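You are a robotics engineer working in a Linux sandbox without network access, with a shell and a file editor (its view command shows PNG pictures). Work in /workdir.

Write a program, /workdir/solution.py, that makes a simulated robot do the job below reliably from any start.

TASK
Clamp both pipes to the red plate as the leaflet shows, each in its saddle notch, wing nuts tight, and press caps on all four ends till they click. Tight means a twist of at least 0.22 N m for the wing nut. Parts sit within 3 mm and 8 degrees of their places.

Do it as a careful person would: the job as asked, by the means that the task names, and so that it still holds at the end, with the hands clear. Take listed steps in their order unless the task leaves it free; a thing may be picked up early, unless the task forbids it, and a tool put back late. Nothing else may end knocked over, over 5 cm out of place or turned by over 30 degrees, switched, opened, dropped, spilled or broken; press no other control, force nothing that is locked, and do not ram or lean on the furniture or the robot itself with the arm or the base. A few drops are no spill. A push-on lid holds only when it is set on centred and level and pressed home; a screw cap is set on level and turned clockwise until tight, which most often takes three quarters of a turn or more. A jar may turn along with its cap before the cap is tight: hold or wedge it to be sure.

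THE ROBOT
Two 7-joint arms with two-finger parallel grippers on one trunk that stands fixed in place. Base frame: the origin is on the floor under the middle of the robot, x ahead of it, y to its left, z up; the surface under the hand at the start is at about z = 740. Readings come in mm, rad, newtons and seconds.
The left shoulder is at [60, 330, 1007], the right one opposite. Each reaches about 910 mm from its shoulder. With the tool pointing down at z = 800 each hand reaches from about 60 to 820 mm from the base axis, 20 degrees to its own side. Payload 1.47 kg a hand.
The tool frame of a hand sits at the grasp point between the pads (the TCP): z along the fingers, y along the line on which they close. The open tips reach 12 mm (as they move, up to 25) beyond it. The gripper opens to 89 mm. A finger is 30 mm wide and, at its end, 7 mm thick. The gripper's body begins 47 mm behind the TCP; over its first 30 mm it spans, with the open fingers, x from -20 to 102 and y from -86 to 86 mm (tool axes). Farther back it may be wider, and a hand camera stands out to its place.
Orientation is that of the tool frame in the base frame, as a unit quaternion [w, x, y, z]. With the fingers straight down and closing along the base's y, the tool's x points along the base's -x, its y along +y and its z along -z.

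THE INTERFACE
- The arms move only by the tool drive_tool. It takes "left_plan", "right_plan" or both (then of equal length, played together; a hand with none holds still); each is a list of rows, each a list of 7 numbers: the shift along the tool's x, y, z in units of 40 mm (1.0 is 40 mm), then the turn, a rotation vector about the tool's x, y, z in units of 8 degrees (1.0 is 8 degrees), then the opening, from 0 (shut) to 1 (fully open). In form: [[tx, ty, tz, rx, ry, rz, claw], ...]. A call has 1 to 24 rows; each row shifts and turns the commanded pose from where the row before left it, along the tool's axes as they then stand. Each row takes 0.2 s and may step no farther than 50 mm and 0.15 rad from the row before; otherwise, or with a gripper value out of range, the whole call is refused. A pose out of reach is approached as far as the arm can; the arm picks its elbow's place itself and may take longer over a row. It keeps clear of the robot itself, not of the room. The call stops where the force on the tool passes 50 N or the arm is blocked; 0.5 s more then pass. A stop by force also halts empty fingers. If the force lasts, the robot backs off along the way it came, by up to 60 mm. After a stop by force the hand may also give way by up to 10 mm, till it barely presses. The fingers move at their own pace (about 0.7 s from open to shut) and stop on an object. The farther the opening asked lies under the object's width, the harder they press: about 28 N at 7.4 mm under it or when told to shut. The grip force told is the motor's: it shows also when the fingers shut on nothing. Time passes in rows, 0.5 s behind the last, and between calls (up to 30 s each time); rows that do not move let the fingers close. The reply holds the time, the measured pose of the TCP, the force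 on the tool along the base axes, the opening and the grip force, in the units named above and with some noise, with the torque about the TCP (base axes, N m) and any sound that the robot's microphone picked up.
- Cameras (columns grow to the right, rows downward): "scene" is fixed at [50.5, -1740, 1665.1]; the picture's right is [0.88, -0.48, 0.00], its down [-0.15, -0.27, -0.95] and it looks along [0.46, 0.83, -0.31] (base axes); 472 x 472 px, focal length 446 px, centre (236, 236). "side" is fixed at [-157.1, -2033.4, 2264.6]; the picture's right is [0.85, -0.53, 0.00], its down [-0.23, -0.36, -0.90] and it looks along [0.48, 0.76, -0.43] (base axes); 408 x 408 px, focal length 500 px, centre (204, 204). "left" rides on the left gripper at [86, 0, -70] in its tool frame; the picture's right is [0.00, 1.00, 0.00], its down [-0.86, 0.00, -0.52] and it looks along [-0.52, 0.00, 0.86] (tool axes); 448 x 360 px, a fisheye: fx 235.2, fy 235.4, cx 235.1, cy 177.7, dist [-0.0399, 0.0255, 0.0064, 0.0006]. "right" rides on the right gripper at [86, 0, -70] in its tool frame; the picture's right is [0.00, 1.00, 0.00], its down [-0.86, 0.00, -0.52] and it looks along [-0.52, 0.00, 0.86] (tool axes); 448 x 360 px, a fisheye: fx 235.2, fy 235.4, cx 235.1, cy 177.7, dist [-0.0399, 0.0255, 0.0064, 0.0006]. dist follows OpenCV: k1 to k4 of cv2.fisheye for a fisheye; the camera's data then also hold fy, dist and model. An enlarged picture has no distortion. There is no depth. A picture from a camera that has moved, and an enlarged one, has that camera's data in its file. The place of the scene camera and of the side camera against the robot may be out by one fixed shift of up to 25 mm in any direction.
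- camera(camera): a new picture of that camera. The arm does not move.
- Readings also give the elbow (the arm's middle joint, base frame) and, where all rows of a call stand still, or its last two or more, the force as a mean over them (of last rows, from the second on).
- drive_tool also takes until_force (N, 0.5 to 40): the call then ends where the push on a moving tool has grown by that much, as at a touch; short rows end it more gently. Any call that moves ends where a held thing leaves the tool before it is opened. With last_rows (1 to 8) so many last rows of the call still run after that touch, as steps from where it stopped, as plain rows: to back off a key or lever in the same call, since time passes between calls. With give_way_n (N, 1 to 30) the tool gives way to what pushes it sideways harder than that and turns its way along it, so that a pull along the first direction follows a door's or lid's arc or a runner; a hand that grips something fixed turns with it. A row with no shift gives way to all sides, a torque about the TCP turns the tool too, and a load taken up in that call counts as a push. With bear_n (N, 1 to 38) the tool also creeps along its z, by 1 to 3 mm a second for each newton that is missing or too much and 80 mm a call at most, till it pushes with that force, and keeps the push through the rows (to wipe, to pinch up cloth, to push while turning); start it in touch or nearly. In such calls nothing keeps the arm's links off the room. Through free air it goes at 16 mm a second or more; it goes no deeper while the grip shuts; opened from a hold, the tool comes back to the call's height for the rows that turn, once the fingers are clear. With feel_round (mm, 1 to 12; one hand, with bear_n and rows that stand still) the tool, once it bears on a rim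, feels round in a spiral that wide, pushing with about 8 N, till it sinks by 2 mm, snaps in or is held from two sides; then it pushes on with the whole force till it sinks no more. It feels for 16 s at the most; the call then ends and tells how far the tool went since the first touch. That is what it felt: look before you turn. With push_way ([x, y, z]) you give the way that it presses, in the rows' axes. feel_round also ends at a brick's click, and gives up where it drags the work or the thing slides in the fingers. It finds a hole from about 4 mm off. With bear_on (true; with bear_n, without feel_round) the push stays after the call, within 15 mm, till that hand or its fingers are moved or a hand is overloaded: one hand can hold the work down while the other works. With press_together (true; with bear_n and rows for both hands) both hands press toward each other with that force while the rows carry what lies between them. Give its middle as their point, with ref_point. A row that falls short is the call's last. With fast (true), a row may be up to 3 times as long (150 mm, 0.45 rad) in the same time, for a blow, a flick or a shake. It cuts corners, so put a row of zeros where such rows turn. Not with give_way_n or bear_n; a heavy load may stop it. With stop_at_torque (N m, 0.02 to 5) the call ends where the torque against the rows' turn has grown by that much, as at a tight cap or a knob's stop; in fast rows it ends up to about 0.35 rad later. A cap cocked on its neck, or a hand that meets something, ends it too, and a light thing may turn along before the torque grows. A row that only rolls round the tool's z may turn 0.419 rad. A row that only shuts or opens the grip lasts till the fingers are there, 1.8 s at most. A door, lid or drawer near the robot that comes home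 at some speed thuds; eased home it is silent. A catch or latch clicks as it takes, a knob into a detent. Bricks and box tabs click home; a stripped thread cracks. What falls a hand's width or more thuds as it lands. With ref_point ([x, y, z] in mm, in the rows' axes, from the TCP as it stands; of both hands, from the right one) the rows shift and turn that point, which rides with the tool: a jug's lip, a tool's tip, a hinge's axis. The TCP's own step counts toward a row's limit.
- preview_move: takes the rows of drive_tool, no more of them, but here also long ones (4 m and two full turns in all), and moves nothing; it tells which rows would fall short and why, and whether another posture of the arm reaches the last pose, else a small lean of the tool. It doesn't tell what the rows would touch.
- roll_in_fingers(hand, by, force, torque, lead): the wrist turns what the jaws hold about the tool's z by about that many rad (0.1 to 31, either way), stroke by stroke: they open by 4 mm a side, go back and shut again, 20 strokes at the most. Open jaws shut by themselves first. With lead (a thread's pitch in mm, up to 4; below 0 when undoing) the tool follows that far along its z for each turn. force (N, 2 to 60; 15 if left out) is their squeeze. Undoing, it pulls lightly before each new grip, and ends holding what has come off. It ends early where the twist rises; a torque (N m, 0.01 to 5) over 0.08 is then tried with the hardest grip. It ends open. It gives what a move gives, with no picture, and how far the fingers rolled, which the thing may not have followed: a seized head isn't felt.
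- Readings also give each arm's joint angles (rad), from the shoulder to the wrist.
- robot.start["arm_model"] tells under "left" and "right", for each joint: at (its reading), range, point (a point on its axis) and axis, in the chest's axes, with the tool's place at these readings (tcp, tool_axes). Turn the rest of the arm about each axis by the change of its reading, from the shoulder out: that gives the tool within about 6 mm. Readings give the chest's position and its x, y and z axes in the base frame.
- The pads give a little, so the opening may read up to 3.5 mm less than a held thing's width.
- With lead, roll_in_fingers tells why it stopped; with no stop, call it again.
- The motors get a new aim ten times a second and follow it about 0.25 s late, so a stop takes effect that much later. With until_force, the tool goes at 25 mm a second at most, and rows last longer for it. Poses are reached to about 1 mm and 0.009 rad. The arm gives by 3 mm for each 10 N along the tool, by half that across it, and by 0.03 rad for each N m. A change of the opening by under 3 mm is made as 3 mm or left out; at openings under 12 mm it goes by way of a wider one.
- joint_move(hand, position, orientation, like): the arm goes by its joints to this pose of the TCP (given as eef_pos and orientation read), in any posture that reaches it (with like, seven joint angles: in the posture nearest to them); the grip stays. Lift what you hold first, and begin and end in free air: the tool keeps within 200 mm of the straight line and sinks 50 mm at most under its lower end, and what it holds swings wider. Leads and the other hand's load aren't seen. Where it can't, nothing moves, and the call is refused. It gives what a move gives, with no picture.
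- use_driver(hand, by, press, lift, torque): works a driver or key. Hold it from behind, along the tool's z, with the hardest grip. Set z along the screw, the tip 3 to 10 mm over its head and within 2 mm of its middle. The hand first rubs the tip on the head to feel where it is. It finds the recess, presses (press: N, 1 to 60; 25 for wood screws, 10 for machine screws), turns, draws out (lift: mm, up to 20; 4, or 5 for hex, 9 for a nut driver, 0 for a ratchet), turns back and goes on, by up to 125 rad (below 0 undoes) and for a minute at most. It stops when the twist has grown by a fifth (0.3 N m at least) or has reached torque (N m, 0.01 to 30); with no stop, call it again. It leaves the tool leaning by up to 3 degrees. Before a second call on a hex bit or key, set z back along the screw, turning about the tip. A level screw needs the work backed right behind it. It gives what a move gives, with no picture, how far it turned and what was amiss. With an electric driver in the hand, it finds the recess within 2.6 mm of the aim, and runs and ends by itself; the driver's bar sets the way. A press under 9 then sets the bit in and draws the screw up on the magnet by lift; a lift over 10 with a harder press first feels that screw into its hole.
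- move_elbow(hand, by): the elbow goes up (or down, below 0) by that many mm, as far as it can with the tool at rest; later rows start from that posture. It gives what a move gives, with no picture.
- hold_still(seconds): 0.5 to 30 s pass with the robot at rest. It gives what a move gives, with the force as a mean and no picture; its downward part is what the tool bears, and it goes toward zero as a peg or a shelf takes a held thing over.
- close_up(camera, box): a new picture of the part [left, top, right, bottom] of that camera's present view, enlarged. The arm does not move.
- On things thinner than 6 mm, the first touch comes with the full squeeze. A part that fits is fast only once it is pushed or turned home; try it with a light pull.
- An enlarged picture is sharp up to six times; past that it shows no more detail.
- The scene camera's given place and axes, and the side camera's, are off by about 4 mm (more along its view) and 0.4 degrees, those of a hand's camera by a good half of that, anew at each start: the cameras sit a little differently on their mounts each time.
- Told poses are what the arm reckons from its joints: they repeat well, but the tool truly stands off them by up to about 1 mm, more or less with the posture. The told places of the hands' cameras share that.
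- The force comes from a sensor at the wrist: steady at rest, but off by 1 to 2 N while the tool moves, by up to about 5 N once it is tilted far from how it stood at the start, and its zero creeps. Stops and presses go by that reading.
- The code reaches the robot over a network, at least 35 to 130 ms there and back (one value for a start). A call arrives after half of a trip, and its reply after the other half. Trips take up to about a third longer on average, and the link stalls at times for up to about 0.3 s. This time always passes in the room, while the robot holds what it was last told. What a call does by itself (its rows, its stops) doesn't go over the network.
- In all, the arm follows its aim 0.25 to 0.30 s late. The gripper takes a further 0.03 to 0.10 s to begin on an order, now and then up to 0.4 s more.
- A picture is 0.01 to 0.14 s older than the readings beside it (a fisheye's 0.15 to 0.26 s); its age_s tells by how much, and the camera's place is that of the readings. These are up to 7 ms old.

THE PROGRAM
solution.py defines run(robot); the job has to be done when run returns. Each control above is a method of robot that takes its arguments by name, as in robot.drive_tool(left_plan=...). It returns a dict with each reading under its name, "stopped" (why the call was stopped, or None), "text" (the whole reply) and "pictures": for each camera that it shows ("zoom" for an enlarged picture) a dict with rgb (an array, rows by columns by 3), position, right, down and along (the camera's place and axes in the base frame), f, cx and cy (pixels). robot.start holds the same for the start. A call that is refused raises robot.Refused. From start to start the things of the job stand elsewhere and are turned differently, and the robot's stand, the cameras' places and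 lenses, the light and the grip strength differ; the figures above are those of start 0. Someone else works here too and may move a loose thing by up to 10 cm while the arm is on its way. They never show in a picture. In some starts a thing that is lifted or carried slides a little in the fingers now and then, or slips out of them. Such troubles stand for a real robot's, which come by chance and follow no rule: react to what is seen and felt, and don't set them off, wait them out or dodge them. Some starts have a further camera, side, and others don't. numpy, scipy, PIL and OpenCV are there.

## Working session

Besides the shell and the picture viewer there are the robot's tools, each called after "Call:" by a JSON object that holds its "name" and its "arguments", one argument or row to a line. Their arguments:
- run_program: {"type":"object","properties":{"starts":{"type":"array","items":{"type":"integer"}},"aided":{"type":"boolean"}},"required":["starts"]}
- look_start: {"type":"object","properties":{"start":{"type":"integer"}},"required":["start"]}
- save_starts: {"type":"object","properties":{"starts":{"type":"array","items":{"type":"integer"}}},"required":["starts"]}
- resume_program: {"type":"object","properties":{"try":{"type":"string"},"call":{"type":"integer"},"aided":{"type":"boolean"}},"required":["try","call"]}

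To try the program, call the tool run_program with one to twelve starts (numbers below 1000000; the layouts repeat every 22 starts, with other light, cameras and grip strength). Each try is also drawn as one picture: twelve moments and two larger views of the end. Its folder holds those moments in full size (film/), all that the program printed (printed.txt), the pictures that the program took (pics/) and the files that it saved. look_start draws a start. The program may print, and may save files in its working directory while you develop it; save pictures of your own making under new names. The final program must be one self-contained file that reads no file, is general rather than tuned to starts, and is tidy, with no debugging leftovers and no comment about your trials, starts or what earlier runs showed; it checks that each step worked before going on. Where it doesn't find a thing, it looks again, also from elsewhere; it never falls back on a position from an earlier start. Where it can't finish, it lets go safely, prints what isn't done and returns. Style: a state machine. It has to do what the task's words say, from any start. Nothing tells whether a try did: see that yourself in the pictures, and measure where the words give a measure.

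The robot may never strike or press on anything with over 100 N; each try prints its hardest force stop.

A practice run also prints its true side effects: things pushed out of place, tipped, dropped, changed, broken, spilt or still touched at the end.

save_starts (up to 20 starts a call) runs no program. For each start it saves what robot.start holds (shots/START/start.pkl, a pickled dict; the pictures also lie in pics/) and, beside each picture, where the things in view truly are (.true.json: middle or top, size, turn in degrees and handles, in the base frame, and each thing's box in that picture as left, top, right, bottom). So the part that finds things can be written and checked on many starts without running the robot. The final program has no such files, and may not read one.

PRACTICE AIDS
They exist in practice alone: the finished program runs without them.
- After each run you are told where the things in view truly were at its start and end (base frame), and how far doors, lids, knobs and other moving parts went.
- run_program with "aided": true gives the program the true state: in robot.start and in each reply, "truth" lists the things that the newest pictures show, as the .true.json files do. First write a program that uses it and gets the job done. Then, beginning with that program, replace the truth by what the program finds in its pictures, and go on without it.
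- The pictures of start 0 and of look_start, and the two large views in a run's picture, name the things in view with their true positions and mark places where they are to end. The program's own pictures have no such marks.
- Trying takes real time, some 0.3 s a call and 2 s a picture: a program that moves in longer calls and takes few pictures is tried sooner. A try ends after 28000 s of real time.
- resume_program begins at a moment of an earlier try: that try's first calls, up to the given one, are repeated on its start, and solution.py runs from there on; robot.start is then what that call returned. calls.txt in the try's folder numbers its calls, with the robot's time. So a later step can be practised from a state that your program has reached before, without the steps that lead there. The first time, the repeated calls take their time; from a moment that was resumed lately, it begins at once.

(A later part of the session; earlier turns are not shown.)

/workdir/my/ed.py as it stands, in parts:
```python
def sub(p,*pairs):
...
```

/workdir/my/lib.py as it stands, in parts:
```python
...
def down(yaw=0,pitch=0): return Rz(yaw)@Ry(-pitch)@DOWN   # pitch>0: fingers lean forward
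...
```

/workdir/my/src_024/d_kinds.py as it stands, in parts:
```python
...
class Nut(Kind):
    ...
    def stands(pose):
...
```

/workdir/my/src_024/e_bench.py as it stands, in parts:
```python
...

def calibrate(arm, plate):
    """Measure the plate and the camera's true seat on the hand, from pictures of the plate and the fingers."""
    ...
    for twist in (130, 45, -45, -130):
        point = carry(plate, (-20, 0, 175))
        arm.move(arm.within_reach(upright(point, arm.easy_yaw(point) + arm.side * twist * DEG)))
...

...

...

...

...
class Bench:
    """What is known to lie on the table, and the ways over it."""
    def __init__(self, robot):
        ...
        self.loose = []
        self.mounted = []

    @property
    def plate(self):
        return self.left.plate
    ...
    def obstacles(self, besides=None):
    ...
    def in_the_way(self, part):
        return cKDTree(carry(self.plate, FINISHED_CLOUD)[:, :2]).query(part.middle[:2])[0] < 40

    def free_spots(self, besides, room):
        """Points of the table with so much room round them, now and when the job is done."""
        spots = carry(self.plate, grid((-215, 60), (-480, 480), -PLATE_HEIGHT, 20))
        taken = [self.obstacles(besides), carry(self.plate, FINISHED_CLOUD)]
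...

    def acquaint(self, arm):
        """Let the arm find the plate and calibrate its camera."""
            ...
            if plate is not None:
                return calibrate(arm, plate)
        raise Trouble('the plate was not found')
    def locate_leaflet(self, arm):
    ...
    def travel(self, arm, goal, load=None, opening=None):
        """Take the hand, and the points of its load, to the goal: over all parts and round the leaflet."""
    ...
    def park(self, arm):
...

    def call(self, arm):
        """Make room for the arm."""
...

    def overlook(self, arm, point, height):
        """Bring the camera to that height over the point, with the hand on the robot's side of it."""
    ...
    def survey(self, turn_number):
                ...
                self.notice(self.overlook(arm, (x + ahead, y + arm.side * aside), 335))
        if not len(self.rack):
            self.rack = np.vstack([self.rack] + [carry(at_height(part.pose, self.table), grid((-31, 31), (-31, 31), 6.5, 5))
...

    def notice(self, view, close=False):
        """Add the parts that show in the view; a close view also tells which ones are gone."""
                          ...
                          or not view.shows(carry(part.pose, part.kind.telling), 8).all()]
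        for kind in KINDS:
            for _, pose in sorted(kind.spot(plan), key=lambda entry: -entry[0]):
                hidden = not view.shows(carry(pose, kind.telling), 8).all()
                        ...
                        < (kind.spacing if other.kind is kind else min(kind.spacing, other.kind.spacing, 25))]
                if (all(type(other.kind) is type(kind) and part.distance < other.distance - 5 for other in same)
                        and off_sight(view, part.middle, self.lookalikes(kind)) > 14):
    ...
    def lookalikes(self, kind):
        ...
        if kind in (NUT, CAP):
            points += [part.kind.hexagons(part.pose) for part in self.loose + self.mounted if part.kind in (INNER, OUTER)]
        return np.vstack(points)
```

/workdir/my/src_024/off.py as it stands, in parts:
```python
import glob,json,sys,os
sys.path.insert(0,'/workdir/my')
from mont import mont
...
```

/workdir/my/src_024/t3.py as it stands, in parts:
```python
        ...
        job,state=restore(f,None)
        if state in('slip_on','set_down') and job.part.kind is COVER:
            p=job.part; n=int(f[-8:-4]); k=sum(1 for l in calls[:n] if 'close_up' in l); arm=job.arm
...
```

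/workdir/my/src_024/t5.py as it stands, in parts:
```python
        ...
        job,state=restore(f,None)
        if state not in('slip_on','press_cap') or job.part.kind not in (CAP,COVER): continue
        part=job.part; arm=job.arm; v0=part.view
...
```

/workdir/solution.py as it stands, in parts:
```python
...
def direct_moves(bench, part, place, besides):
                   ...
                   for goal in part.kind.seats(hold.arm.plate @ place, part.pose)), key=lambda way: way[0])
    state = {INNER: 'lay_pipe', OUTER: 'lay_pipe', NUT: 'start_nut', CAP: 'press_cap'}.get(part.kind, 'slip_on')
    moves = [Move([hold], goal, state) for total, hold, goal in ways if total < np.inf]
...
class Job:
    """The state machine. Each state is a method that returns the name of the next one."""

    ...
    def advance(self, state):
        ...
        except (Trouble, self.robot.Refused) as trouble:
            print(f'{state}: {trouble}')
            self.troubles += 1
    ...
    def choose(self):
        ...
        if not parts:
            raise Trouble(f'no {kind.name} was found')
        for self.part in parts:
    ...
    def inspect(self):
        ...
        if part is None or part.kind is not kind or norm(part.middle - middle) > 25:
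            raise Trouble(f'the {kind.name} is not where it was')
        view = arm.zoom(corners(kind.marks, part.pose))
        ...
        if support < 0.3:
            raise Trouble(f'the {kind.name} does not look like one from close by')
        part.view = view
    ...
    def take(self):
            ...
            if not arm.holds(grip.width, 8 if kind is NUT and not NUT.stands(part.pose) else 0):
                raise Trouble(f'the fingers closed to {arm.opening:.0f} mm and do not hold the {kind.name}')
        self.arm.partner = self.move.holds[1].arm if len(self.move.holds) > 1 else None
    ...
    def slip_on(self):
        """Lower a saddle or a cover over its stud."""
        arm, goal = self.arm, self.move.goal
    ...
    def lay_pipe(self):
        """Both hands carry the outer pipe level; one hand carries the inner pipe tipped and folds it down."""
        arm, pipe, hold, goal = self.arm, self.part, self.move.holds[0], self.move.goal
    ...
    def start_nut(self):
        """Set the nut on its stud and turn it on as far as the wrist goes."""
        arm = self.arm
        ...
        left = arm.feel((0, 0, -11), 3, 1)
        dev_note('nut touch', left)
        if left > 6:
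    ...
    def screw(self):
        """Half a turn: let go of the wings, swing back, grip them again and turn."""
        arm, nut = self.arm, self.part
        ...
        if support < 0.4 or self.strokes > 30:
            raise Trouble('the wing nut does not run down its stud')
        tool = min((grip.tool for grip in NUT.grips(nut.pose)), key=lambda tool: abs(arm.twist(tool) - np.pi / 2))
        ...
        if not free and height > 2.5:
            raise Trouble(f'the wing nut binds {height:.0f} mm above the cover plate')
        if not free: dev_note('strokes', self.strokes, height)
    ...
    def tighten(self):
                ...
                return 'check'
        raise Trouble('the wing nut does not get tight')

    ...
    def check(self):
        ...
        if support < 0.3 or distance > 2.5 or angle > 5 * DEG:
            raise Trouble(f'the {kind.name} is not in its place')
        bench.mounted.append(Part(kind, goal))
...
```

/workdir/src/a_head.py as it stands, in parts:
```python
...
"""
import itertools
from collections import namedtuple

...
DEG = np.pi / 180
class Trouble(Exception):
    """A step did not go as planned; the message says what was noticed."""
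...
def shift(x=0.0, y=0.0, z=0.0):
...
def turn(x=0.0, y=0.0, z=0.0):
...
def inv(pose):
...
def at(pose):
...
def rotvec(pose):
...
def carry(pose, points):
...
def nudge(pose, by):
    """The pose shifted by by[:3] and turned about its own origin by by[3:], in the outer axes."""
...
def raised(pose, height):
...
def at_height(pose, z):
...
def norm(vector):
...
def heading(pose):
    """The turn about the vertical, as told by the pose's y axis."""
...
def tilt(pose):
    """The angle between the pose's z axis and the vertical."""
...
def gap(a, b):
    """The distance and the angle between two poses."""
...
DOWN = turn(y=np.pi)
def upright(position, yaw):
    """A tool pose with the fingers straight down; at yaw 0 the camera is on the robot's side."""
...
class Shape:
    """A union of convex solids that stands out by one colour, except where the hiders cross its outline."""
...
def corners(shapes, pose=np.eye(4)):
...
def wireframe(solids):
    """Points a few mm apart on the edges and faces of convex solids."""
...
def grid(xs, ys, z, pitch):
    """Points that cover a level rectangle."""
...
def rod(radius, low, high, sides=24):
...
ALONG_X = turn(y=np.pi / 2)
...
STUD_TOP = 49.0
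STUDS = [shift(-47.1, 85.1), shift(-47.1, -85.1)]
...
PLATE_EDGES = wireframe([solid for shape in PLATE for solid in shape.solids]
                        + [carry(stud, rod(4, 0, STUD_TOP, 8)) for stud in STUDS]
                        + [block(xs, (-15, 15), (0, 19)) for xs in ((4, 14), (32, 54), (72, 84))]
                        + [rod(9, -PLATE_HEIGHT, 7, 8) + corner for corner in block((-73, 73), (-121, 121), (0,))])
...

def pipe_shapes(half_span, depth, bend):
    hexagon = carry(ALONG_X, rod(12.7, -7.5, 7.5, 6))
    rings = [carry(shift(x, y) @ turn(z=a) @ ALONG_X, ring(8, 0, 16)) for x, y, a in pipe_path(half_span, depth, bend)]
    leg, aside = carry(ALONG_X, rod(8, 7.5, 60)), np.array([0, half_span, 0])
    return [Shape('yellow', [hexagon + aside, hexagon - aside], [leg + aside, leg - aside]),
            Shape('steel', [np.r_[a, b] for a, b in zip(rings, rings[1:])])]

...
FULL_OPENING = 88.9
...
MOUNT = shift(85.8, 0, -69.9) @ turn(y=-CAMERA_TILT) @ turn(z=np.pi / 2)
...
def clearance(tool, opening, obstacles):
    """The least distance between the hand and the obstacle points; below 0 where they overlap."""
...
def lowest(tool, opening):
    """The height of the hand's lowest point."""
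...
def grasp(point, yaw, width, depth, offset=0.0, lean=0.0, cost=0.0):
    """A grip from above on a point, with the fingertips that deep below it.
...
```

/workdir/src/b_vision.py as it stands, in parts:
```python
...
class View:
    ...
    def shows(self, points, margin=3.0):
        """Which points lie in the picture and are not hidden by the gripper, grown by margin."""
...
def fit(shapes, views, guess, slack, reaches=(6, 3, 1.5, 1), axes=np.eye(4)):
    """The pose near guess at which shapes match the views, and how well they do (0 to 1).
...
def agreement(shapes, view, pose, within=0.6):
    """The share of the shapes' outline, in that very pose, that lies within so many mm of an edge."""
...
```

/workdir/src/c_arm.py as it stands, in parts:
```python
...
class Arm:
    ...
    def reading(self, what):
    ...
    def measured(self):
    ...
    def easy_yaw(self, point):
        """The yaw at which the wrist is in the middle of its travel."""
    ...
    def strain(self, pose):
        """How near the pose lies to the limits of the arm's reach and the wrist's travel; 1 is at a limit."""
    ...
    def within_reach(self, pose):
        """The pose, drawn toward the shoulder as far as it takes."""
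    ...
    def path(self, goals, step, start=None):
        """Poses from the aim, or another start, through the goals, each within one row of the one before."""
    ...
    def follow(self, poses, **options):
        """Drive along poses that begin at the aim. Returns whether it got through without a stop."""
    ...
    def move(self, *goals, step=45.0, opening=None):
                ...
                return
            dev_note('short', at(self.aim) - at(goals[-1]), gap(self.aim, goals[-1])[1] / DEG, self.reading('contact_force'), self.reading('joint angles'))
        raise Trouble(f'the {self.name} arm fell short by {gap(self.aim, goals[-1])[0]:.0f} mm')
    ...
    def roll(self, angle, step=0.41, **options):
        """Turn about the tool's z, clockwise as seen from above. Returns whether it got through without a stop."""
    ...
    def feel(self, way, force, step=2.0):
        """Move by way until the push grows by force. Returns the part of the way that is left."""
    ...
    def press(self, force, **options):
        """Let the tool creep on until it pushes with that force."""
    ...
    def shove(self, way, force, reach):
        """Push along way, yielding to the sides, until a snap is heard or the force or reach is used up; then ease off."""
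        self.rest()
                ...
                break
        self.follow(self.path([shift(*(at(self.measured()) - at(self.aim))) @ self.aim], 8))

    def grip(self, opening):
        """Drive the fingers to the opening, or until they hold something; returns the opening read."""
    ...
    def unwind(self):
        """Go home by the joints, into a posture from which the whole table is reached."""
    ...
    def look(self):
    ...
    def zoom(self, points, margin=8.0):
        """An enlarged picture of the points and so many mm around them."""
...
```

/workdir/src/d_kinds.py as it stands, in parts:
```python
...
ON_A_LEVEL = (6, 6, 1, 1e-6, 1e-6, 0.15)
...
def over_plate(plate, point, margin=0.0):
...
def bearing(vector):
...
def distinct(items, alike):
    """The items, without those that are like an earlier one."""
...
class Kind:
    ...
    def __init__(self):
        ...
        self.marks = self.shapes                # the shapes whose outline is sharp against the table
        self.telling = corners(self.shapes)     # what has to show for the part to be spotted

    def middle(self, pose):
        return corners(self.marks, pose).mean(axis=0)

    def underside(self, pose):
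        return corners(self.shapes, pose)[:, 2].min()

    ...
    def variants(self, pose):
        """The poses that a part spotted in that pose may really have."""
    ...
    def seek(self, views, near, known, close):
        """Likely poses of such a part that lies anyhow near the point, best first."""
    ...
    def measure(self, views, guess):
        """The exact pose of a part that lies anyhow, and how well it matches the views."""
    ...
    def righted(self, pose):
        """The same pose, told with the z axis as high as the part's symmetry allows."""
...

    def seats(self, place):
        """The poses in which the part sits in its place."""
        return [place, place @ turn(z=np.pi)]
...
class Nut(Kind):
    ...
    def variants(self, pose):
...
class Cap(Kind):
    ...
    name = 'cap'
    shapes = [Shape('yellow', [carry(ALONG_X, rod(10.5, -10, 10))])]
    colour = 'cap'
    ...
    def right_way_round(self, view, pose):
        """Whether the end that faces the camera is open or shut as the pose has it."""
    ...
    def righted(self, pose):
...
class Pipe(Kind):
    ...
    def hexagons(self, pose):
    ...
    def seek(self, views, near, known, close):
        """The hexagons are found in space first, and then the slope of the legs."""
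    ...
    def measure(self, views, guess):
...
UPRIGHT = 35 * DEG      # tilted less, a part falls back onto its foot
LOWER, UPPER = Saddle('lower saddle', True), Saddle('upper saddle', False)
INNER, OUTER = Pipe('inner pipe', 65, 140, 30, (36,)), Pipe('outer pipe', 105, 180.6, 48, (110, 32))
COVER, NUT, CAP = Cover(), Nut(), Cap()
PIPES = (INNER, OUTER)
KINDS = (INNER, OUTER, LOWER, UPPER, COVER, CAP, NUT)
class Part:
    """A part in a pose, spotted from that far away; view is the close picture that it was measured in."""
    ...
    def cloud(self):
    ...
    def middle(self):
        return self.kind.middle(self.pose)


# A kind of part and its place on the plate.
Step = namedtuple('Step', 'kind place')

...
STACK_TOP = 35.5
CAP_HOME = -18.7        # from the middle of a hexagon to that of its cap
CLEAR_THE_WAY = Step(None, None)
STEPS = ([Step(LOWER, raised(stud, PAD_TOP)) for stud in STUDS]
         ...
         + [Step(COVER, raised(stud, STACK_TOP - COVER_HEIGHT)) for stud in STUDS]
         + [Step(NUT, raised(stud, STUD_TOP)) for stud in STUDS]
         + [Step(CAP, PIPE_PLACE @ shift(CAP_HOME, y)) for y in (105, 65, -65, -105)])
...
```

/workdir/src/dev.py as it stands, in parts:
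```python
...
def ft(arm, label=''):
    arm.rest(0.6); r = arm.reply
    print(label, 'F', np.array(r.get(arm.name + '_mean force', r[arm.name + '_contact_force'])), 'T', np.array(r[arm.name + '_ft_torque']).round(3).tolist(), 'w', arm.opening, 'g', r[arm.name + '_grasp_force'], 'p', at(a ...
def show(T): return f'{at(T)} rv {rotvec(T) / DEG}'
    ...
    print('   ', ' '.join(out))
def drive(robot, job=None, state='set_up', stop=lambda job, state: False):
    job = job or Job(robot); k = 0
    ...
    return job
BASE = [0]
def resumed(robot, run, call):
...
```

```bash
cd /workdir; cat > my/r1.py <<'EOF'
import sys
sys.path.insert(0,'/workdir/my')
from ed import *
sub('a_head.py', 'import itertools\n', 'import contextlib\nimport itertools\n')
sub('d_kinds.py',
"""        self.telling = corners(self.shapes)     # what has to show for the part to be spotted

""", """        self.telling = corners(self.shapes)     # what has to show for the part to be spotted

    @property
    def radius(self):
        return np.linalg.norm(corners(self.marks) - self.middle(np.eye(4)), axis=1).max()

""",
"""    shapes = [Shape('yellow', [carry(ALONG_X, rod(10.5, -10, 10))])]""",
"""    shapes = [Shape('yellow', [carry(ALONG_X, rod(10.3, -9.8, 9.8))])]""",
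"""         + [Step(NUT, raised(stud, STUD_TOP)) for stud in STUDS]""",
"""         + [Step(NUT, raised(stud, STACK_TOP)) for stud in STUDS]""",
)
sub('e_bench.py',
"""def calibrate(arm, plate):""", """def calibrate(arm, plate, height):""",
"""        point = carry(plate, (-20, 0, 175))""", """        point = carry(plate, (-20, 0, height))""",
"""        self.mounted = []

""", """        self.mounted = []
        self.failed_grips = []

""",
"""        return cKDTree(carry(self.plate, FINISHED_CLOUD)[:, :2]).query(part.middle[:2])[0] < 40
""", """        \"\"\"Whether the part has to be moved while it can still be gripped.\"\"\"
        room = cKDTree(carry(self.plate, FINISHED_CLOUD)[:, :2]).query(part.middle[:2])[0]
        return room < {NUT: 60, COVER: 45, UPPER: 45}.get(part.kind, 0)

    def nearest_arm(self, point):
        return self.left if point[1] > 0 else self.right
""",
"grid((-215, 60), (-480, 480)", "grid((-190, 60), (-480, 480)",
"    def acquaint(self, arm):", "    def acquaint(self, arm, height):",
"return calibrate(arm, plate)", "return calibrate(arm, plate, height)",
"""    def call(self, arm):""", """    def retire(self, arm):
        \"\"\"Open the hand, draw it back from wherever it is, and park it.\"\"\"
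        if not arm.parked:
            arm.grip(arm.opening + 8)
            back = arm.aim @ shift(z=-30)
            arm.follow(arm.path([back, at_height(back, max(at(back)[2], self.table + 180))], 20))
            arm.aim = arm.measured()
            with contextlib.suppress(Trouble):
                self.travel(arm, arm.home)
            arm.unwind()

    def call(self, arm):""",
)
between('e_bench.py', "    def overlook(self, arm, point, height):", "        if not len(self.rack):", '''    def hover(self, arm, goal):
        """Bring the open hand as near to the goal as its reach and the leaflet allow."""
        self.call(arm)
        goal = arm.within_reach(goal)
        while clearance(goal, FULL_OPENING, self.leaflet) < 15:
            goal = shift(-10) @ goal
        self.travel(arm, goal, opening=FULL_OPENING)

    def overlook(self, arm, point, height):
        """Bring the camera to that height over the point, with the hand on the robot's side of it."""
        self.hover(arm, upright((point[0] - at(MOUNT)[0], point[1], self.table + height + at(MOUNT)[2]), np.pi))

    def circle(self, arm, point, span):
        """Pictures from three sides of all that lies within span of the point."""
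        sighted, views = carry(MOUNT, (0, 0, np.clip(2.3 * span, 215, 420))), []
        for twist in np.copysign(115 * DEG, arm.twist(arm.aim)) * np.array([1, 0, -1]):
            self.hover(arm, upright(point, arm.easy_yaw(point) + twist) @ shift(*-sighted))
            views.append(arm.zoom([point], span))
        return views

    def find(self, kind, near, guesses):
        """A part that lies anyhow near the point, or None. The guesses are poses to be tried first."""
        arm, known = self.nearest_arm(near), self.lookalike_edges(kind.shapes[0].colour)

        def rough_poses():
            yield from guesses
            yield from kind.seek(self.circle(arm, near, kind.radius + 115), near, known, close=False)

        for guess in itertools.islice(distinct(rough_poses(), lambda a, b: norm(kind.middle(a) - kind.middle(b)) < 20), 3):
            middle = kind.middle(guess)
            views = self.circle(arm, middle, kind.radius + 25)
            poses = distinct([guess] + kind.seek(views, middle, known, close=True),
                             lambda a, b: gap(a, b)[0] < 8 and gap(a, b)[1] < 25 * DEG)
            fits = [kind.measure(views, pose) for pose in itertools.islice(poses, 8)]
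            dev_note('fits', *[f'{support:.2f}' for _, support in fits])
            for pose, support in sorted(fits, key=lambda entry: -entry[1])[:1]:
                others = [part.middle for part in self.loose + self.mounted if part.kind not in PIPES]
                if support > 0.45 and all(norm(other - kind.middle(pose)) > 6 for other in others):
                    return Part(kind, pose, view=views[1])
        return None

    def lookalike_edges(self, colour):
        """Points on the known things that show edges in that colour."""
        points = [self.leaflet, self.rack] + [carry(self.plate, PLATE_EDGES)] * (colour == 'any')
        return np.vstack(points + [wireframe(shape.moved(part.pose).solids) for part in self.loose + self.mounted
                                   for shape in part.kind.shapes if colour in ('any', shape.colour)])

    def survey(self, turn_number):
        """Look the whole table over; each turn does so from other places."""
        x, y = at(self.plate)[:2] + ((0, 0), (-40, 50), (30, -50))[turn_number % 3]
        for arm in sorted(self.arms, key=lambda arm: arm.parked):
            for ahead, aside in ((140, 130), (-40, 110), (-40, 370), (140, 370)):
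                self.overlook(arm, (x + ahead, y + arm.side * aside), 335)
                self.notice(arm.look())
''')
sub('e_bench.py',
"    def notice(self, view, close=False):", "    def notice(self, view, kinds=KINDS, close=False):",
"        for kind in KINDS:\n", "        for kind in kinds:\n",
"""            points += [part.kind.hexagons(part.pose) for part in self.loose + self.mounted if part.kind in (INNER, OUTER)]
""", """            points += [part.kind.hexagons(part.pose) for part in self.loose + self.mounted if part.kind in PIPES]
            points += [part.kind.hexagons(part.pose @ shift(CAP_HOME)) for part in self.mounted if part.kind in PIPES]
""",
"""                if (all(type(other.kind)""", """                if (all(type(other.kind)""",
"""            for _, pose in sorted(kind.spot(plan), key=lambda entry: -entry[0]):""",
"""            for _, pose in sorted(kind.spot(plan), key=lambda entry: -entry[0]):""",
)
EOF
python3 my/r1.py
cat > src/f_plan.py <<'EOF'


# ---------------------------------------------------------------- choosing grips

# An arm's grip on a part, approached with the fingers slack wider than the part.
Hold = namedtuple('Hold', 'arm grip slack cost')
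# The holds to take a part with, the pose to bring it to, and the state that does so.
Move = namedtuple('Move', 'holds goal state')

STAND_OFF = 36.0
PIPE_TILT = 70 * DEG


def swung_up(hold, pose):
    """Poses that swing the inner pipe's held leg up round the other: so tipped, it does not turn in one hand."""
    side = np.sign(at(hold.grip.tool)[1])
    free_leg = shift(y=-side * INNER.half_span)
    return [pose @ free_leg @ turn(x=angle) @ inv(free_leg)
            for angle in np.linspace(side * 4 * DEG, side * PIPE_TILT - np.arcsin(pose[2, 1]), 9)]


class Planner:
    """The ways to move a loose part toward its place on the plate or, without a place, out of the way."""

    def __init__(self, bench, part, place=None):
        self.bench, self.part, self.kind, self.place = bench, part, part.kind, place
        self.obstacles = bench.obstacles(part)

    def moves(self):
        """All of them, best first."""
        pose = self.part.pose
        if self.place is not None and (tilt(pose) < UPRIGHT or self.kind in PIPES):
            yield from self.direct(pose)[:6]
        for grips in (self.kind.grips, self.kind.clasps):
            holds = self.holds(pose, grips(pose))
            if self.kind in PIPES:
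                yield from itertools.islice(self.slides(holds), 4)
                continue
            if tilt(pose) > 8 * DEG:
                yield from itertools.islice(self.tippings(holds), 8)
            yield from itertools.islice(self.relays(holds), 4)

    def room(self, tool, *openings):
        """How near the hand comes to the table or an obstacle."""
        return min(min(clearance(tool, opening, self.obstacles), 7 * (lowest(tool, opening) - self.bench.table + 1))
                   for opening in openings)

    def holds(self, pose, grips):
        """The holds that can be taken on the part in that pose, cheapest first."""
        holds = []
        for grip in sorted(grips, key=lambda grip: grip.cost):
            tool = pose @ grip.tool
            back = tool @ shift(z=-STAND_OFF)
            approach = [tool @ shift(z=-STAND_OFF / 2), back, raised(back, 30)] if tool[2, 2] > -0.99 else []
            arms = [arm for arm in self.bench.arms if arm.strain(tool) < 1
                    and not (self.kind is OUTER and at(grip.tool)[1] * arm.side < 0)]
            failures = sum(gap(tool, other)[0] < 8 and gap(tool, other)[1] < 15 * DEG for other in self.bench.failed_grips)
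            for slack in (14, 7) if arms and len(holds) < 80 else ():
                room = self.room(tool, grip.width, grip.width + slack)
                if room > 0.8 and all(self.room(pose, grip.width + slack) > 0.8 for pose in approach):
                    cost = grip.cost + max(0, 6 - room) + (14 - slack) / 3 + 5 * failures
                    holds += [Hold(arm, grip, slack, cost + 3 * arm.strain(tool) + 3 * (not self.part.seen_by(arm)))
                              for arm in arms]
        return sorted(holds, key=lambda hold: hold.cost)

    def cost(self, hold, goal, least_room):
        """What it costs to bring the part to the goal with that hold; infinite where it cannot be done."""
        tool, width = goal @ hold.grip.tool, hold.grip.width
        if hold.arm.strain(tool) > 1 or self.room(tool, width, width + 8) < least_room:
            return np.inf
        return hold.cost + 3 * hold.arm.strain(tool)

    def direct(self, pose):
        """The ways from that pose straight to the place, best first; the outer pipe takes both hands."""
        def cost(hold, goal):
            poses = [goal] + [swung_up(hold, end)[-1] for end in (pose, goal) if self.kind is INNER]
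            return max(self.cost(hold, each, 0.2) for each in poses)

        ways = sorted(((cost(hold, goal), hold, goal) for hold in self.holds(pose, self.kind.grips(pose))
                       for goal in self.kind.seats(hold.arm.plate @ self.place)), key=lambda way: way[0])
        state = {INNER: 'lay_pipe', OUTER: 'lay_pipe', NUT: 'start_nut', CAP: 'start_cap'}.get(self.kind, 'slip_on')
        moves = [Move([hold], goal, state) for total, hold, goal in ways if total < np.inf]
        if self.kind is OUTER:
            lefts, rights = ([move for move in moves if move.holds[0].arm is arm][:2] for arm in self.bench.arms)
            return [Move(left.holds + right.holds, left.goal, state) for left in lefts for right in rights]
        return moves

    def landing(self, hold, spot, tool):
        """The pose in which the part touches down at the spot, with the tool turned as given."""
        pose = tool @ inv(hold.grip.tool)
        return shift(*(spot - (*self.kind.middle(pose)[:2], self.kind.underside(pose)))) @ pose

    def tippings(self, holds):
        """Ways to lean the hand over so that the part falls onto its foot or, if it is upside down, onto its side."""
        ways, spots = [], self.bench.free_spots(self.part, 45)
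        for hold, lean in itertools.product(holds, np.arange(-15, 66, 5) * DEG):
            tool = upright((0, 0, 0), np.pi) @ turn(y=lean)
            pose = self.landing(hold, np.zeros(3), tool)
            slant = tilt(self.kind.righted(pose))
            if lowest(pose @ hold.grip.tool, hold.grip.width) > 1:
                if slant < UPRIGHT:
                    ways.append((hold.cost + slant / (5 * DEG), hold, tool))
                elif tilt(self.part.pose) > 107 * DEG and abs(slant - 96 * DEG) < 20 * DEG:
                    ways.append((hold.cost + 20 + abs(slant - 96 * DEG) / (3 * DEG), hold, tool))
        for _, hold, tool in distinct(sorted(ways, key=lambda way: way[0]), lambda a, b: a[1].arm is b[1].arm):
            shoulder = hold.arm.shoulder
            near = [spot for spot in spots if 380 < norm(spot[:2] - shoulder) < 640]
            for spot in sorted(near, key=lambda spot: norm(spot[:2] - (430, 0)))[:160:2]:
                goals = (self.landing(hold, spot, turn(z=bearing(spot[:2] - shoulder) + swing * DEG) @ tool)
                         for swing in (45, -45, 70, -70))
                yield from itertools.islice((Move([hold], goal, 'set_down') for goal in goals
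                                             if self.cost(hold, goal, 10) < np.inf), 1)

    def relays(self, holds):
        """Ways to a free spot; a part that stands there must be able to go straight on to its place."""
        bench, onward = self.bench, self.place is not None and tilt(self.part.pose) < UPRIGHT
        spots = sorted(bench.free_spots(self.part, 50), key=lambda spot: norm(spot[:2] - (400, 0)))[:60:2]
        if onward and self.kind is not CAP and not any(over_plate(bench.plate, part.middle) for part in bench.loose):
            spots.insert(0, carry(bench.plate, (-45, 0, 0)))
        for hold, spot, yaw in itertools.product(holds[:3], spots, (np.pi, np.pi / 2, -np.pi / 2)):
            tool = self.part.pose @ hold.grip.tool
            goal = self.landing(hold, spot, turn(z=yaw - heading(tool)) @ tool)
            if self.cost(hold, goal, 2) < np.inf and (not onward or self.direct(self.kind.settled(goal))):
                yield Move([hold], goal, 'set_down')

    def slides(self, holds):
        """Ways to slide a pipe over the table to where it can be taken to its place."""
        pose, tree = self.part.pose, cKDTree(self.obstacles)
        room = min(8, tree.query(self.part.cloud)[0].min() - 1)
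        ways = np.array([(x, y, 0, 0, 0, -share * heading(pose))
                         for x in range(-90, 61, 15) for y in range(-120, 121, 15) for share in (0, 1)])
        for hold, way in itertools.product(holds[:2], sorted(ways, key=lambda way: norm(way * (1.5, 1, 0, 0, 0, 100)))):
            goal, beyond = nudge(pose, way), nudge(pose, way * (1 + 12 / max(norm(way), 1)))
            if (all(tree.query(carry(nudge(pose, way * share), self.kind.cloud[::3]))[0].min() > room
                    for share in np.linspace(0.2, 1.2, 6))
                    and self.cost(hold, beyond, 3) < np.inf and self.direct(goal) and self.direct(beyond)):
                yield Move([hold], beyond, 'slide')

    def within_joint_limits(self, move):
        """Whether the arm gets through the move from the posture that it is in."""
        hold, ends = move.holds[0], (self.part.pose, move.goal)
        if self.kind is INNER and move.state == 'lay_pipe':
            between = [swung_up(hold, pose)[-1] for pose in ends]
        else:
            between = [at_height(pose, self.bench.table + 100) for pose in ends]
        return hold.arm.reaches(*(pose @ hold.grip.tool for pose in (raised(ends[0], 100), ends[0], *between, ends[1])))
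EOF
cat > my/r2.py <<'EOF'
import sys
sys.path.insert(0,'/workdir/my')
from ed import *
sub('d_kinds.py',
'''    def seats(self, place):
        """The poses in which''', '''    def settled(self, pose):
        """Roughly the pose that the part takes when it is let go while touching a level."""
        pose = self.righted(pose)
        if tilt(pose) > UPRIGHT:
            return pose
        return shift(*at(pose)[:2], self.underside(pose) - self.underside(np.eye(4))) @ turn(z=heading(pose))

    def seats(self, place):
        """The poses in which''',
'''        return self.kind.middle(self.pose)
''', '''        return self.kind.middle(self.pose)

    def seen_by(self, arm):
        return self.view is not None and self.view.arm is arm
''')
EOF
python3 my/r2.py
cat > src/g_job.py <<'EOF'


# ---------------------------------------------------------------- the job

# The doubt in a part's shift and turn; for a held part, the third figure is along the line of sight.
ON_ITS_STUD = (1, 1, 4, 1e-6, 1e-6, 0.3)
HELD_FAST = (2, 0.3, 0.05, 1e-6, 1e-6, 1e-6)
SLIPPED = (5, 0.5, 2, 0.01, 0.1, 0.01)

WOUND_UP = 125 * DEG
TIGHT = 0.45        # N m
PATIENCE = 30       # how often one step may be planned anew


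class Job:
    """The state machine. Each state is a method that returns the name of the next one."""

    def __init__(self, robot):
        self.bench = Bench(robot)
        self.steps = [CLEAR_THE_WAY] + STEPS
        self.skipped = []
        self.effort = self.troubles = self.surveys = self.strokes = 0
        self.traces = {kind: [] for kind in KINDS}      # where parts went missing
        self.arm = self.bench.left
        self.part = None        # the part that is being worked on
        self.move = None        # what is being done with it
        self.held = None        # its pose in the tool's frame, while it is in the fingers
        self.width = 0.0        # the opening read when it was taken
        self.sought = None      # the kind of part that has gone missing
        self.clicked = False    # whether the cap of this step has clicked

    def run(self):
        state = 'set_up'
        while state != 'end':
            state = self.advance(state)
        for kind, place in self.skipped + self.steps:
            if kind:
                print(f'Not done: the {kind.name} at y = {at(place)[1]:.0f} mm on the plate')

    def advance(self, state):
        self.effort += state in ('set_up', 'choose', 'recover')
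        try:
            return getattr(self, state)()
        except Exception as trouble:
            print(f'{state}: {trouble}')
            dev_trace(trouble)
            self.troubles += 1
            if state == 'set_up':
                return state if self.effort < 4 else 'end'
            return 'recover' if state != 'finish' and self.effort < PATIENCE + 5 else 'end'

    @property
    def place(self):
        """Where the part of the present step belongs, as the working arm reckons."""
        return self.arm.plate @ self.steps[0].place

    def missing(self, kind):
        return len(self.bench.parts(kind)) < sum(step.kind is kind for step in self.steps)

    # ---- finding and taking a part

    def set_up(self):
        bench, height = self.bench, 160 + 15 * self.effort
        for arm in bench.arms:
            arm.unwind()
        bench.acquaint(bench.left, height)
        bench.left.move(bench.left.home)
        bench.left.unwind()
        bench.acquaint(bench.right, height)
        bench.locate_leaflet(bench.right)
        for traces in self.traces.values():
            traces += [carry(bench.plate, (-80, y, 0)) for y in (-90, 90)]
        return 'survey'

    def survey(self):
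        self.surveys += 1
        self.bench.survey(self.surveys - 1)
        return 'survey' if self.surveys == 1 and any(map(self.missing, KINDS)) else 'choose'

    def choose(self):
        """Pick the next part and what to do with it."""
        bench, self.part = self.bench, None
        if not self.steps:
            return 'finish'
        if self.effort > PATIENCE:
            return 'give_up'
        kind, place = self.steps[0]
        parts = bench.parts(kind) if kind else list(filter(bench.in_the_way, bench.loose))
        if not parts and not kind:
            return 'next_step'
        if not parts:
            raise Trouble(f'no {kind.name} was found')
        target = at(bench.plate @ place if kind else bench.plate)
        for part in sorted(parts, key=lambda part: (not part.view, norm(part.middle - target))):
            self.part, self.arm, planner = part, bench.nearest_arm(part.middle), Planner(bench, part, place)
            for move in planner.moves():
                self.move, self.arm = move, move.holds[0].arm
                if not part.seen_by(self.arm) or self.arm.parked:
                    return 'inspect'
                if planner.within_joint_limits(move):
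                    return 'take'
            if not part.view:
                return 'inspect'
        raise Trouble(f'no grip on the {self.part.kind.name} was found')

    def inspect(self):
        """Measure the part from close above, with the arm that is to take it."""
        bench, arm, part, kind = self.bench, self.arm, self.part, self.part.kind
        bench.overlook(arm, part.middle + (kind.view_ahead, 0, 0), kind.view_height + max(0, at(part.pose)[2] - bench.table - 20))
        if part.view:
            guesses = [arm.plate @ inv(part.view.arm.plate) @ part.pose]
        else:
            bench.notice(arm.look(), close=True)
            part = min(bench.loose, key=lambda other: norm(other.middle - self.part.middle), default=None)
            if part is None or part.kind is not kind or norm(part.middle - self.part.middle) > 25:
                raise Trouble(f'the {kind.name} is not where it was')
            self.part, guesses = part, kind.variants(part.pose)
        view = arm.zoom(corners(kind.marks, part.pose))
        fits = [fit(kind.marks, [view], pose, ON_A_LEVEL) for pose in guesses]
        pose, support = max(fits, key=lambda entry: entry[1])
        dev_note('inspect', kind.name, *[entry[1] for entry in fits])
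        if support < 0.3:
            raise Trouble(f'the {kind.name} does not look like one from close by')
        part.pose, part.view = pose, view
        return 'choose'

    def take(self):
        bench, part, kind = self.bench, self.part, self.part.kind
        bench.call(self.arm)
        for arm, grip, slack, _ in self.move.holds:
            bench.travel(arm, part.pose @ grip.tool @ shift(z=-STAND_OFF), opening=grip.width + slack)
            if arm is self.arm and not self.look_again():
                return 'choose'
            tool = arm.plate @ inv(self.arm.plate) @ part.pose @ grip.tool
            arm.move(tool @ shift(z=-24))
            met = arm.feel(24 * tool[:3, 2], 7, 4) > 2
            if not met:
                arm.grip(max(0.0, grip.width - 12))
            if met or not arm.holds(grip.width, 8 if tilt(part.pose) > UPRIGHT else 0):
                bench.failed_grips.append(tool)
                raise Trouble(f'the fingers met something on their way to the {kind.name}' if met else
                              f'the fingers closed to {arm.opening:.0f} mm and do not hold the {kind.name}')
        self.arm.partner = self.move.holds[1].arm if len(self.move.holds) > 1 else None
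        self.held, self.width = inv(self.arm.aim) @ part.pose, self.arm.opening
        bench.loose.remove(part)
        if kind not in PIPES:
            self.arm.move(self.arm.aim @ shift(z=-20), step=10)
        return self.move.state

    def look_again(self):
        """With the fingers just before the part, a second view fixes its pose. Returns whether the plan stands."""
        part, kind = self.part, self.part.kind
        view = self.arm.zoom(corners(kind.marks, part.pose))
        pose, _ = fit(kind.marks, [part.view, view], part.pose, (3, 3, 2, 1e-6, 1e-6, 0.1), (3, 1.5, 1))
        dev_note('again', kind.name, pose, part.pose, agreement(kind.marks, view, pose, 1), agreement(kind.marks, part.view, pose, 1))
        if agreement(kind.marks, view, pose, 1) < 0.3:
            raise Trouble(f'the {kind.name} no longer lies as it was seen')
        wrong_way = kind is CAP and not CAP.right_way_round(view, pose)
        part.pose = pose @ turn(z=np.pi * wrong_way)
        return not wrong_way

    # ---- with a part in the fingers

    def holders(self):
        return [hold.arm for hold in self.move.holds if hold.arm.holds(self.width, 8 * (self.part.kind is NUT))]

    def bring(self, pose):
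        """Carry the part to a pose in free air."""
        self.bench.travel(self.arm, pose @ inv(self.held), carry(self.held, self.part.kind.cloud[::10]))
        if len(self.holders()) < len(self.move.holds):
            raise Trouble(f'the {self.part.kind.name} has slipped out of the fingers')

    def examine(self):
        """See how the part sits in the fingers; it may have slid or turned between the pads."""
        arm, kind = self.arm, self.part.kind
        view = arm.zoom(corners(kind.marks, arm.aim @ self.held))
        if view.shows(corners(kind.marks, view.tool @ self.held), 0).mean() < 0.4:
            return
        x, _, z = kind.middle(self.held) - at(arm.mount)
        pads = shift(z=18) @ turn(y=np.arctan2(x, z))
        marks = [shape.moved(inv(pads) @ self.held) for shape in kind.marks]
        for slack, reaches, most, enough in ((HELD_FAST, (2, 1, 1), 1.5, 0.6), (SLIPPED, (7, 4, 2, 1, 1), 12, 0.45)):
            moved, support = fit(marks, [view], view.tool @ pads, slack, reaches, view.tool @ pads)
            distance, angle = gap(moved, view.tool @ pads)
            dev_note('held', kind.name, inv(view.tool) @ moved, pads, support)
            if support > enough and distance < most and angle < 10 * DEG:
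                self.held = inv(view.tool) @ moved @ inv(pads) @ self.held
                return
        if kind not in PIPES:
            raise Trouble(f'the {kind.name} has turned in the fingers')

    def put(self, *poses, step=10.0):
        self.arm.move(*(pose @ inv(self.held) for pose in poses), step=step)

    def height_over(self, pose):
        return at(self.arm.aim @ self.held)[2] - at(pose)[2]

    def let_go(self, pose):
        """Open the fingers and draw them up, leaving the part in that pose."""
        arms = [hold.arm for hold in self.move.holds]
        self.part.pose, self.part.view, self.held, self.arm.partner = pose, None, None, None
        for arm in arms:
            arm.grip(arm.opening + 9)
        for arm in arms:
            arm.move(raised(arm.aim, 45), step=15)

    def set_down(self):
        arm, kind = self.arm, self.part.kind
        self.bring(raised(self.move.goal, 16))
        if not arm.feel((0, 0, -12), 6, 3):
            dev_note('left', arm.feel((0, 0, -8), 2.5, 1))
        self.let_go(kind.settled(self.move.goal))
        self.bench.loose.append(self.part)
        if tilt(arm.aim @ DOWN) > 40 * DEG:
            self.bench.park(arm)
        return 'choose'

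    def slide(self):
        self.put(raised(self.move.goal, 1.5), step=6)
        self.put(self.move.goal)
        self.let_go(self.move.goal)
        self.bench.loose.append(self.part)
        return 'choose'

    def slip_on(self):
        """Lower a saddle or a cover over its stud."""
        arm, goal = self.arm, self.move.goal
        height = STUD_TOP - at(self.steps[0].place)[2]
        self.bring(raised(goal, height + 10))
        self.examine()
        self.put(raised(goal, height + 2))
        left = arm.feel((0, 0, -9), 4, 1)
        dev_note('enter', left, arm.reading('contact_force'))
        if left > 2:
            arm.press(10, feel_round=3)
        left = arm.feel((0, 0, -self.height_over(goal) - 3), 9, 4)
        dev_note('seat', left - 3, arm.reading('contact_force'))
        if self.height_over(goal) > 3:
            raise Trouble(f'the {self.part.kind.name} sticks {self.height_over(goal):.0f} mm above its seat')
        self.let_go(goal)
        return 'check'

    def lay_pipe(self):
        """Both hands carry the outer pipe level; one hand carries the inner pipe tipped and folds it down."""
        arm, hold, goal = self.arm, self.move.holds[0], self.move.goal
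        if arm.partner:
            self.bring(raised(goal, 50))
            self.examine()
            self.put(raised(goal, 12))
        else:
            if tilt(arm.aim @ self.held) < PIPE_TILT - 8 * DEG:
                self.put(*(raised(pose, 2) for pose in swung_up(hold, arm.aim @ self.held)))
            self.bring(raised(swung_up(hold, goal)[-1], 45))
            self.examine()
            self.put(*(raised(pose, 1) for pose in swung_up(hold, goal)[::-1]), raised(goal, 5))
        left = arm.feel((0, 0, -self.height_over(goal) - 4), 7, 2)
        dev_note('seat', left - 4)
        self.let_go(goal)
        return 'check'

    # ---- the wing nuts

    def start_nut(self):
        """Set the nut on its stud and turn it on as far as the wrist goes."""
        arm, goal = self.arm, raised(self.move.goal, STUD_TOP - STACK_TOP)
        goal = goal @ turn(z=WOUND_UP - arm.twist(goal @ inv(self.held)))
        self.bring(raised(goal, 12))
        self.examine()
        self.put(raised(goal, 2))
        left = arm.feel((0, 0, -11), 3, 1)
        dev_note('nut touch', left)
        if left > 6:
            arm.press(8, feel_round=3)
        if self.height_over(goal) > -1.5:
            raise Trouble('the wing nut does not go onto its stud')
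        held, self.held, self.strokes = self.held, None, 0
        axis = shift(*at(arm.aim @ held))
        arm.follow([axis @ turn(z=-angle) @ inv(axis) @ arm.aim for angle in np.linspace(0, 2 * WOUND_UP, 36)], bear_n=4)
        arm.aim = arm.measured()
        self.part.pose = arm.aim @ held
        return 'screw'

    def wings_grip(self):
        """The tool's pose on the wings from which the wrist can make half a turn."""
        return min((self.part.pose @ grip.tool for grip in NUT.grips(self.part.pose)),
                   key=lambda tool: abs(self.arm.twist(tool) - np.pi / 2))

    def reach_nut(self):
        """Go back to a nut that sits on its stud."""
        self.part.pose, self.strokes = NUT.settled(self.part.pose), 0
        self.bench.hover(self.arm, raised(self.wings_grip(), 20))
        return 'screw'

    def screw(self):
        """Half a turn: let go of the wings, swing back, grip them again and turn."""
        arm, nut = self.arm, self.part
        arm.grip(50)
        guess = shift(*at(self.place)[:2], at(nut.pose)[2]) @ turn(z=heading(nut.pose))
        nut.pose, support = fit(NUT.marks, [arm.zoom(corners(NUT.marks, guess))], guess, ON_ITS_STUD)
        height, tool = at(nut.pose)[2] - at(self.place)[2], self.wings_grip()
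        self.strokes += 1
        if support < 0.4 or self.strokes > 30:
            raise Trouble('the wing nut does not run down its stud')
        arm.roll(arm.twist(arm.aim) - arm.twist(tool))
        arm.move(tool)
        arm.grip(0)
        bearing_down = {'bear_n': 4} if height > 7.9 else {}
        free = arm.roll(np.pi, step=0.41 if height > 2.2 else 0.14, stop_at_torque=0.3, **bearing_down)
        if self.strokes < 3 or not free: dev_note('stroke', self.strokes, height, support, nut.pose, guess)
        if bearing_down:
            arm.aim = arm.measured()
        nut.pose = arm.aim @ inv(tool) @ nut.pose
        if not free and height > 2.5:
            raise Trouble(f'the wing nut binds {height:.0f} mm above the cover plate')
        return 'screw' if free else 'tighten'

    def tighten(self):
        arm, nut = self.arm, self.part
        for _ in range(12):
            arm.roll(4 * DEG, step=0.04)
            dev_note(arm.reading('ft_torque')[2], arm.opening)
            if arm.reading('ft_torque')[2] > (TIGHT if arm.opening < 7 else TIGHT / 1.5):
                nut.pose = shift(*at(self.place)) @ turn(z=heading(arm.aim) + np.pi / 2)
                arm.grip(34)
                arm.move(raised(arm.aim, 45), step=15)
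                return 'check'
        raise Trouble('the wing nut does not get tight')

    # ---- the caps

    def start_cap(self):
        """Push the cap onto the end of its pipe, as hard as the fingers' hold on it allows."""
        arm, guess = self.arm, self.move.goal @ shift(-CAP_HOME)
        self.bring(self.move.goal @ shift(-21))
        self.examine()
        seen, support = fit([HEXAGON], [arm.zoom(corners([HEXAGON], guess))], guess, (2, 2, 0.1, 1e-6, 1e-6, 1e-6), (3, 1.5, 1))
        dev_note('hexagon', seen, guess, support)
        goal = (seen if support > 0.5 else guess) @ shift(CAP_HOME)
        self.put(goal @ shift(-14, 0, -0.4))
        self.clicked = arm.shove(goal[:3, 0], 14, 16)
        dev_note('started', arm.aim @ self.held, goal)
        if at(inv(goal) @ arm.aim @ self.held)[0] < -7:
            self.put(goal @ shift(-21))
            raise Trouble('the cap does not go onto the pipe')
        self.let_go(goal)
        return 'press_cap'

    def press_cap(self):
        """Push the cap home from behind with the shut fingers, until it clicks."""
        arm, cap = self.arm, shift(*at(self.part.pose)) @ turn(z=heading(self.place))
        for depth in (7, 10, 4):
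            if not self.clicked:
                tool = min((cap @ grasp((-33, 0, 0), yaw, 0, depth).tool for yaw in (np.pi, 0)), key=arm.strain)
                self.bench.travel(arm, tool, opening=0)
                self.clicked = arm.shove(cap[:3, 0], 42, 14)
                arm.move(tool, step=5)
        if not self.clicked:
            raise Trouble('the cap does not click')
        self.part.pose = cap
        return 'check'

    # ---- checking, and what follows on trouble

    def sits(self, pose, leeway=(3, 3, 4)):
        """Whether a part in that pose is in the place of the present step."""
        off = inv(self.place) @ pose
        angle = tilt(off) if self.part.kind is NUT else norm(rotvec(off))
        return (np.abs(at(off)) < leeway).all() and min(angle, np.pi - angle) < 6 * DEG

    def check(self):
        arm, part, kind = self.arm, self.part, self.part.kind
        self.bench.overlook(arm, part.middle + (kind.view_ahead, 0, 0), kind.view_height + 40)
        pose, support = fit(kind.marks, [arm.zoom(corners(kind.marks, part.pose))], part.pose, ON_A_LEVEL)
        dev_note('check', kind.name, pose, self.place, support)
        if support < 0.3 or not self.sits(pose, (5, 3, 4) if kind is CAP else (3, 3, 4)):
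            raise Trouble(f'the {kind.name} is not in its place')
        return 'next_step'

    def next_step(self):
        if self.steps.pop(0).kind:
            self.bench.mounted.append(self.part)
        self.part, self.clicked, self.effort, self.troubles = None, False, 0, 0
        return 'choose'

    def recover(self):
        """Put down what is still in the fingers, draw both hands back, and find out how things lie."""
        bench, part = self.bench, self.part
        if self.held is not None:
            holders = self.holders()
            if len(holders) == len(self.move.holds) and self.move.state not in ('set_down', 'slide') and self.move.goal is not part.pose:
                back = Move(self.move.holds, part.pose, 'lay_pipe' if part.kind in PIPES else 'set_down')
                self.move = back if part.kind in PIPES else next(Planner(bench, part).relays(back.holds), back)
                return self.move.state
            part.pose, self.held = self.arm.aim @ self.held, None
            if len(holders) < 2:
                self.arm.partner = None
            for arm in holders[:1]:
                arm.feel((0, 0, min(-1, bench.table + 2 - lowest(arm.aim, arm.opening))), 6, 4)
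        self.arm.partner = None
        for arm in bench.arms:
            bench.retire(arm)
        self.sought, self.part = part.kind if part else self.steps[0].kind if self.steps else None, None
        if part:
            bench.loose = [other for other in bench.loose if other is not part]
            self.traces[part.kind].append(part.middle)
        return 'choose' if self.effort > PATIENCE else 'search' if self.sought else 'survey'

    def search(self):
        """Look for a missing part round where it was: first as it would lie on a level, then anyhow, then everywhere."""
        bench, kind, traces = self.bench, self.sought, self.traces[self.sought]
        traces.insert(0, traces.pop())
        near = np.r_[traces[0][:2], bench.table + 30]
        self.arm = bench.nearest_arm(near)
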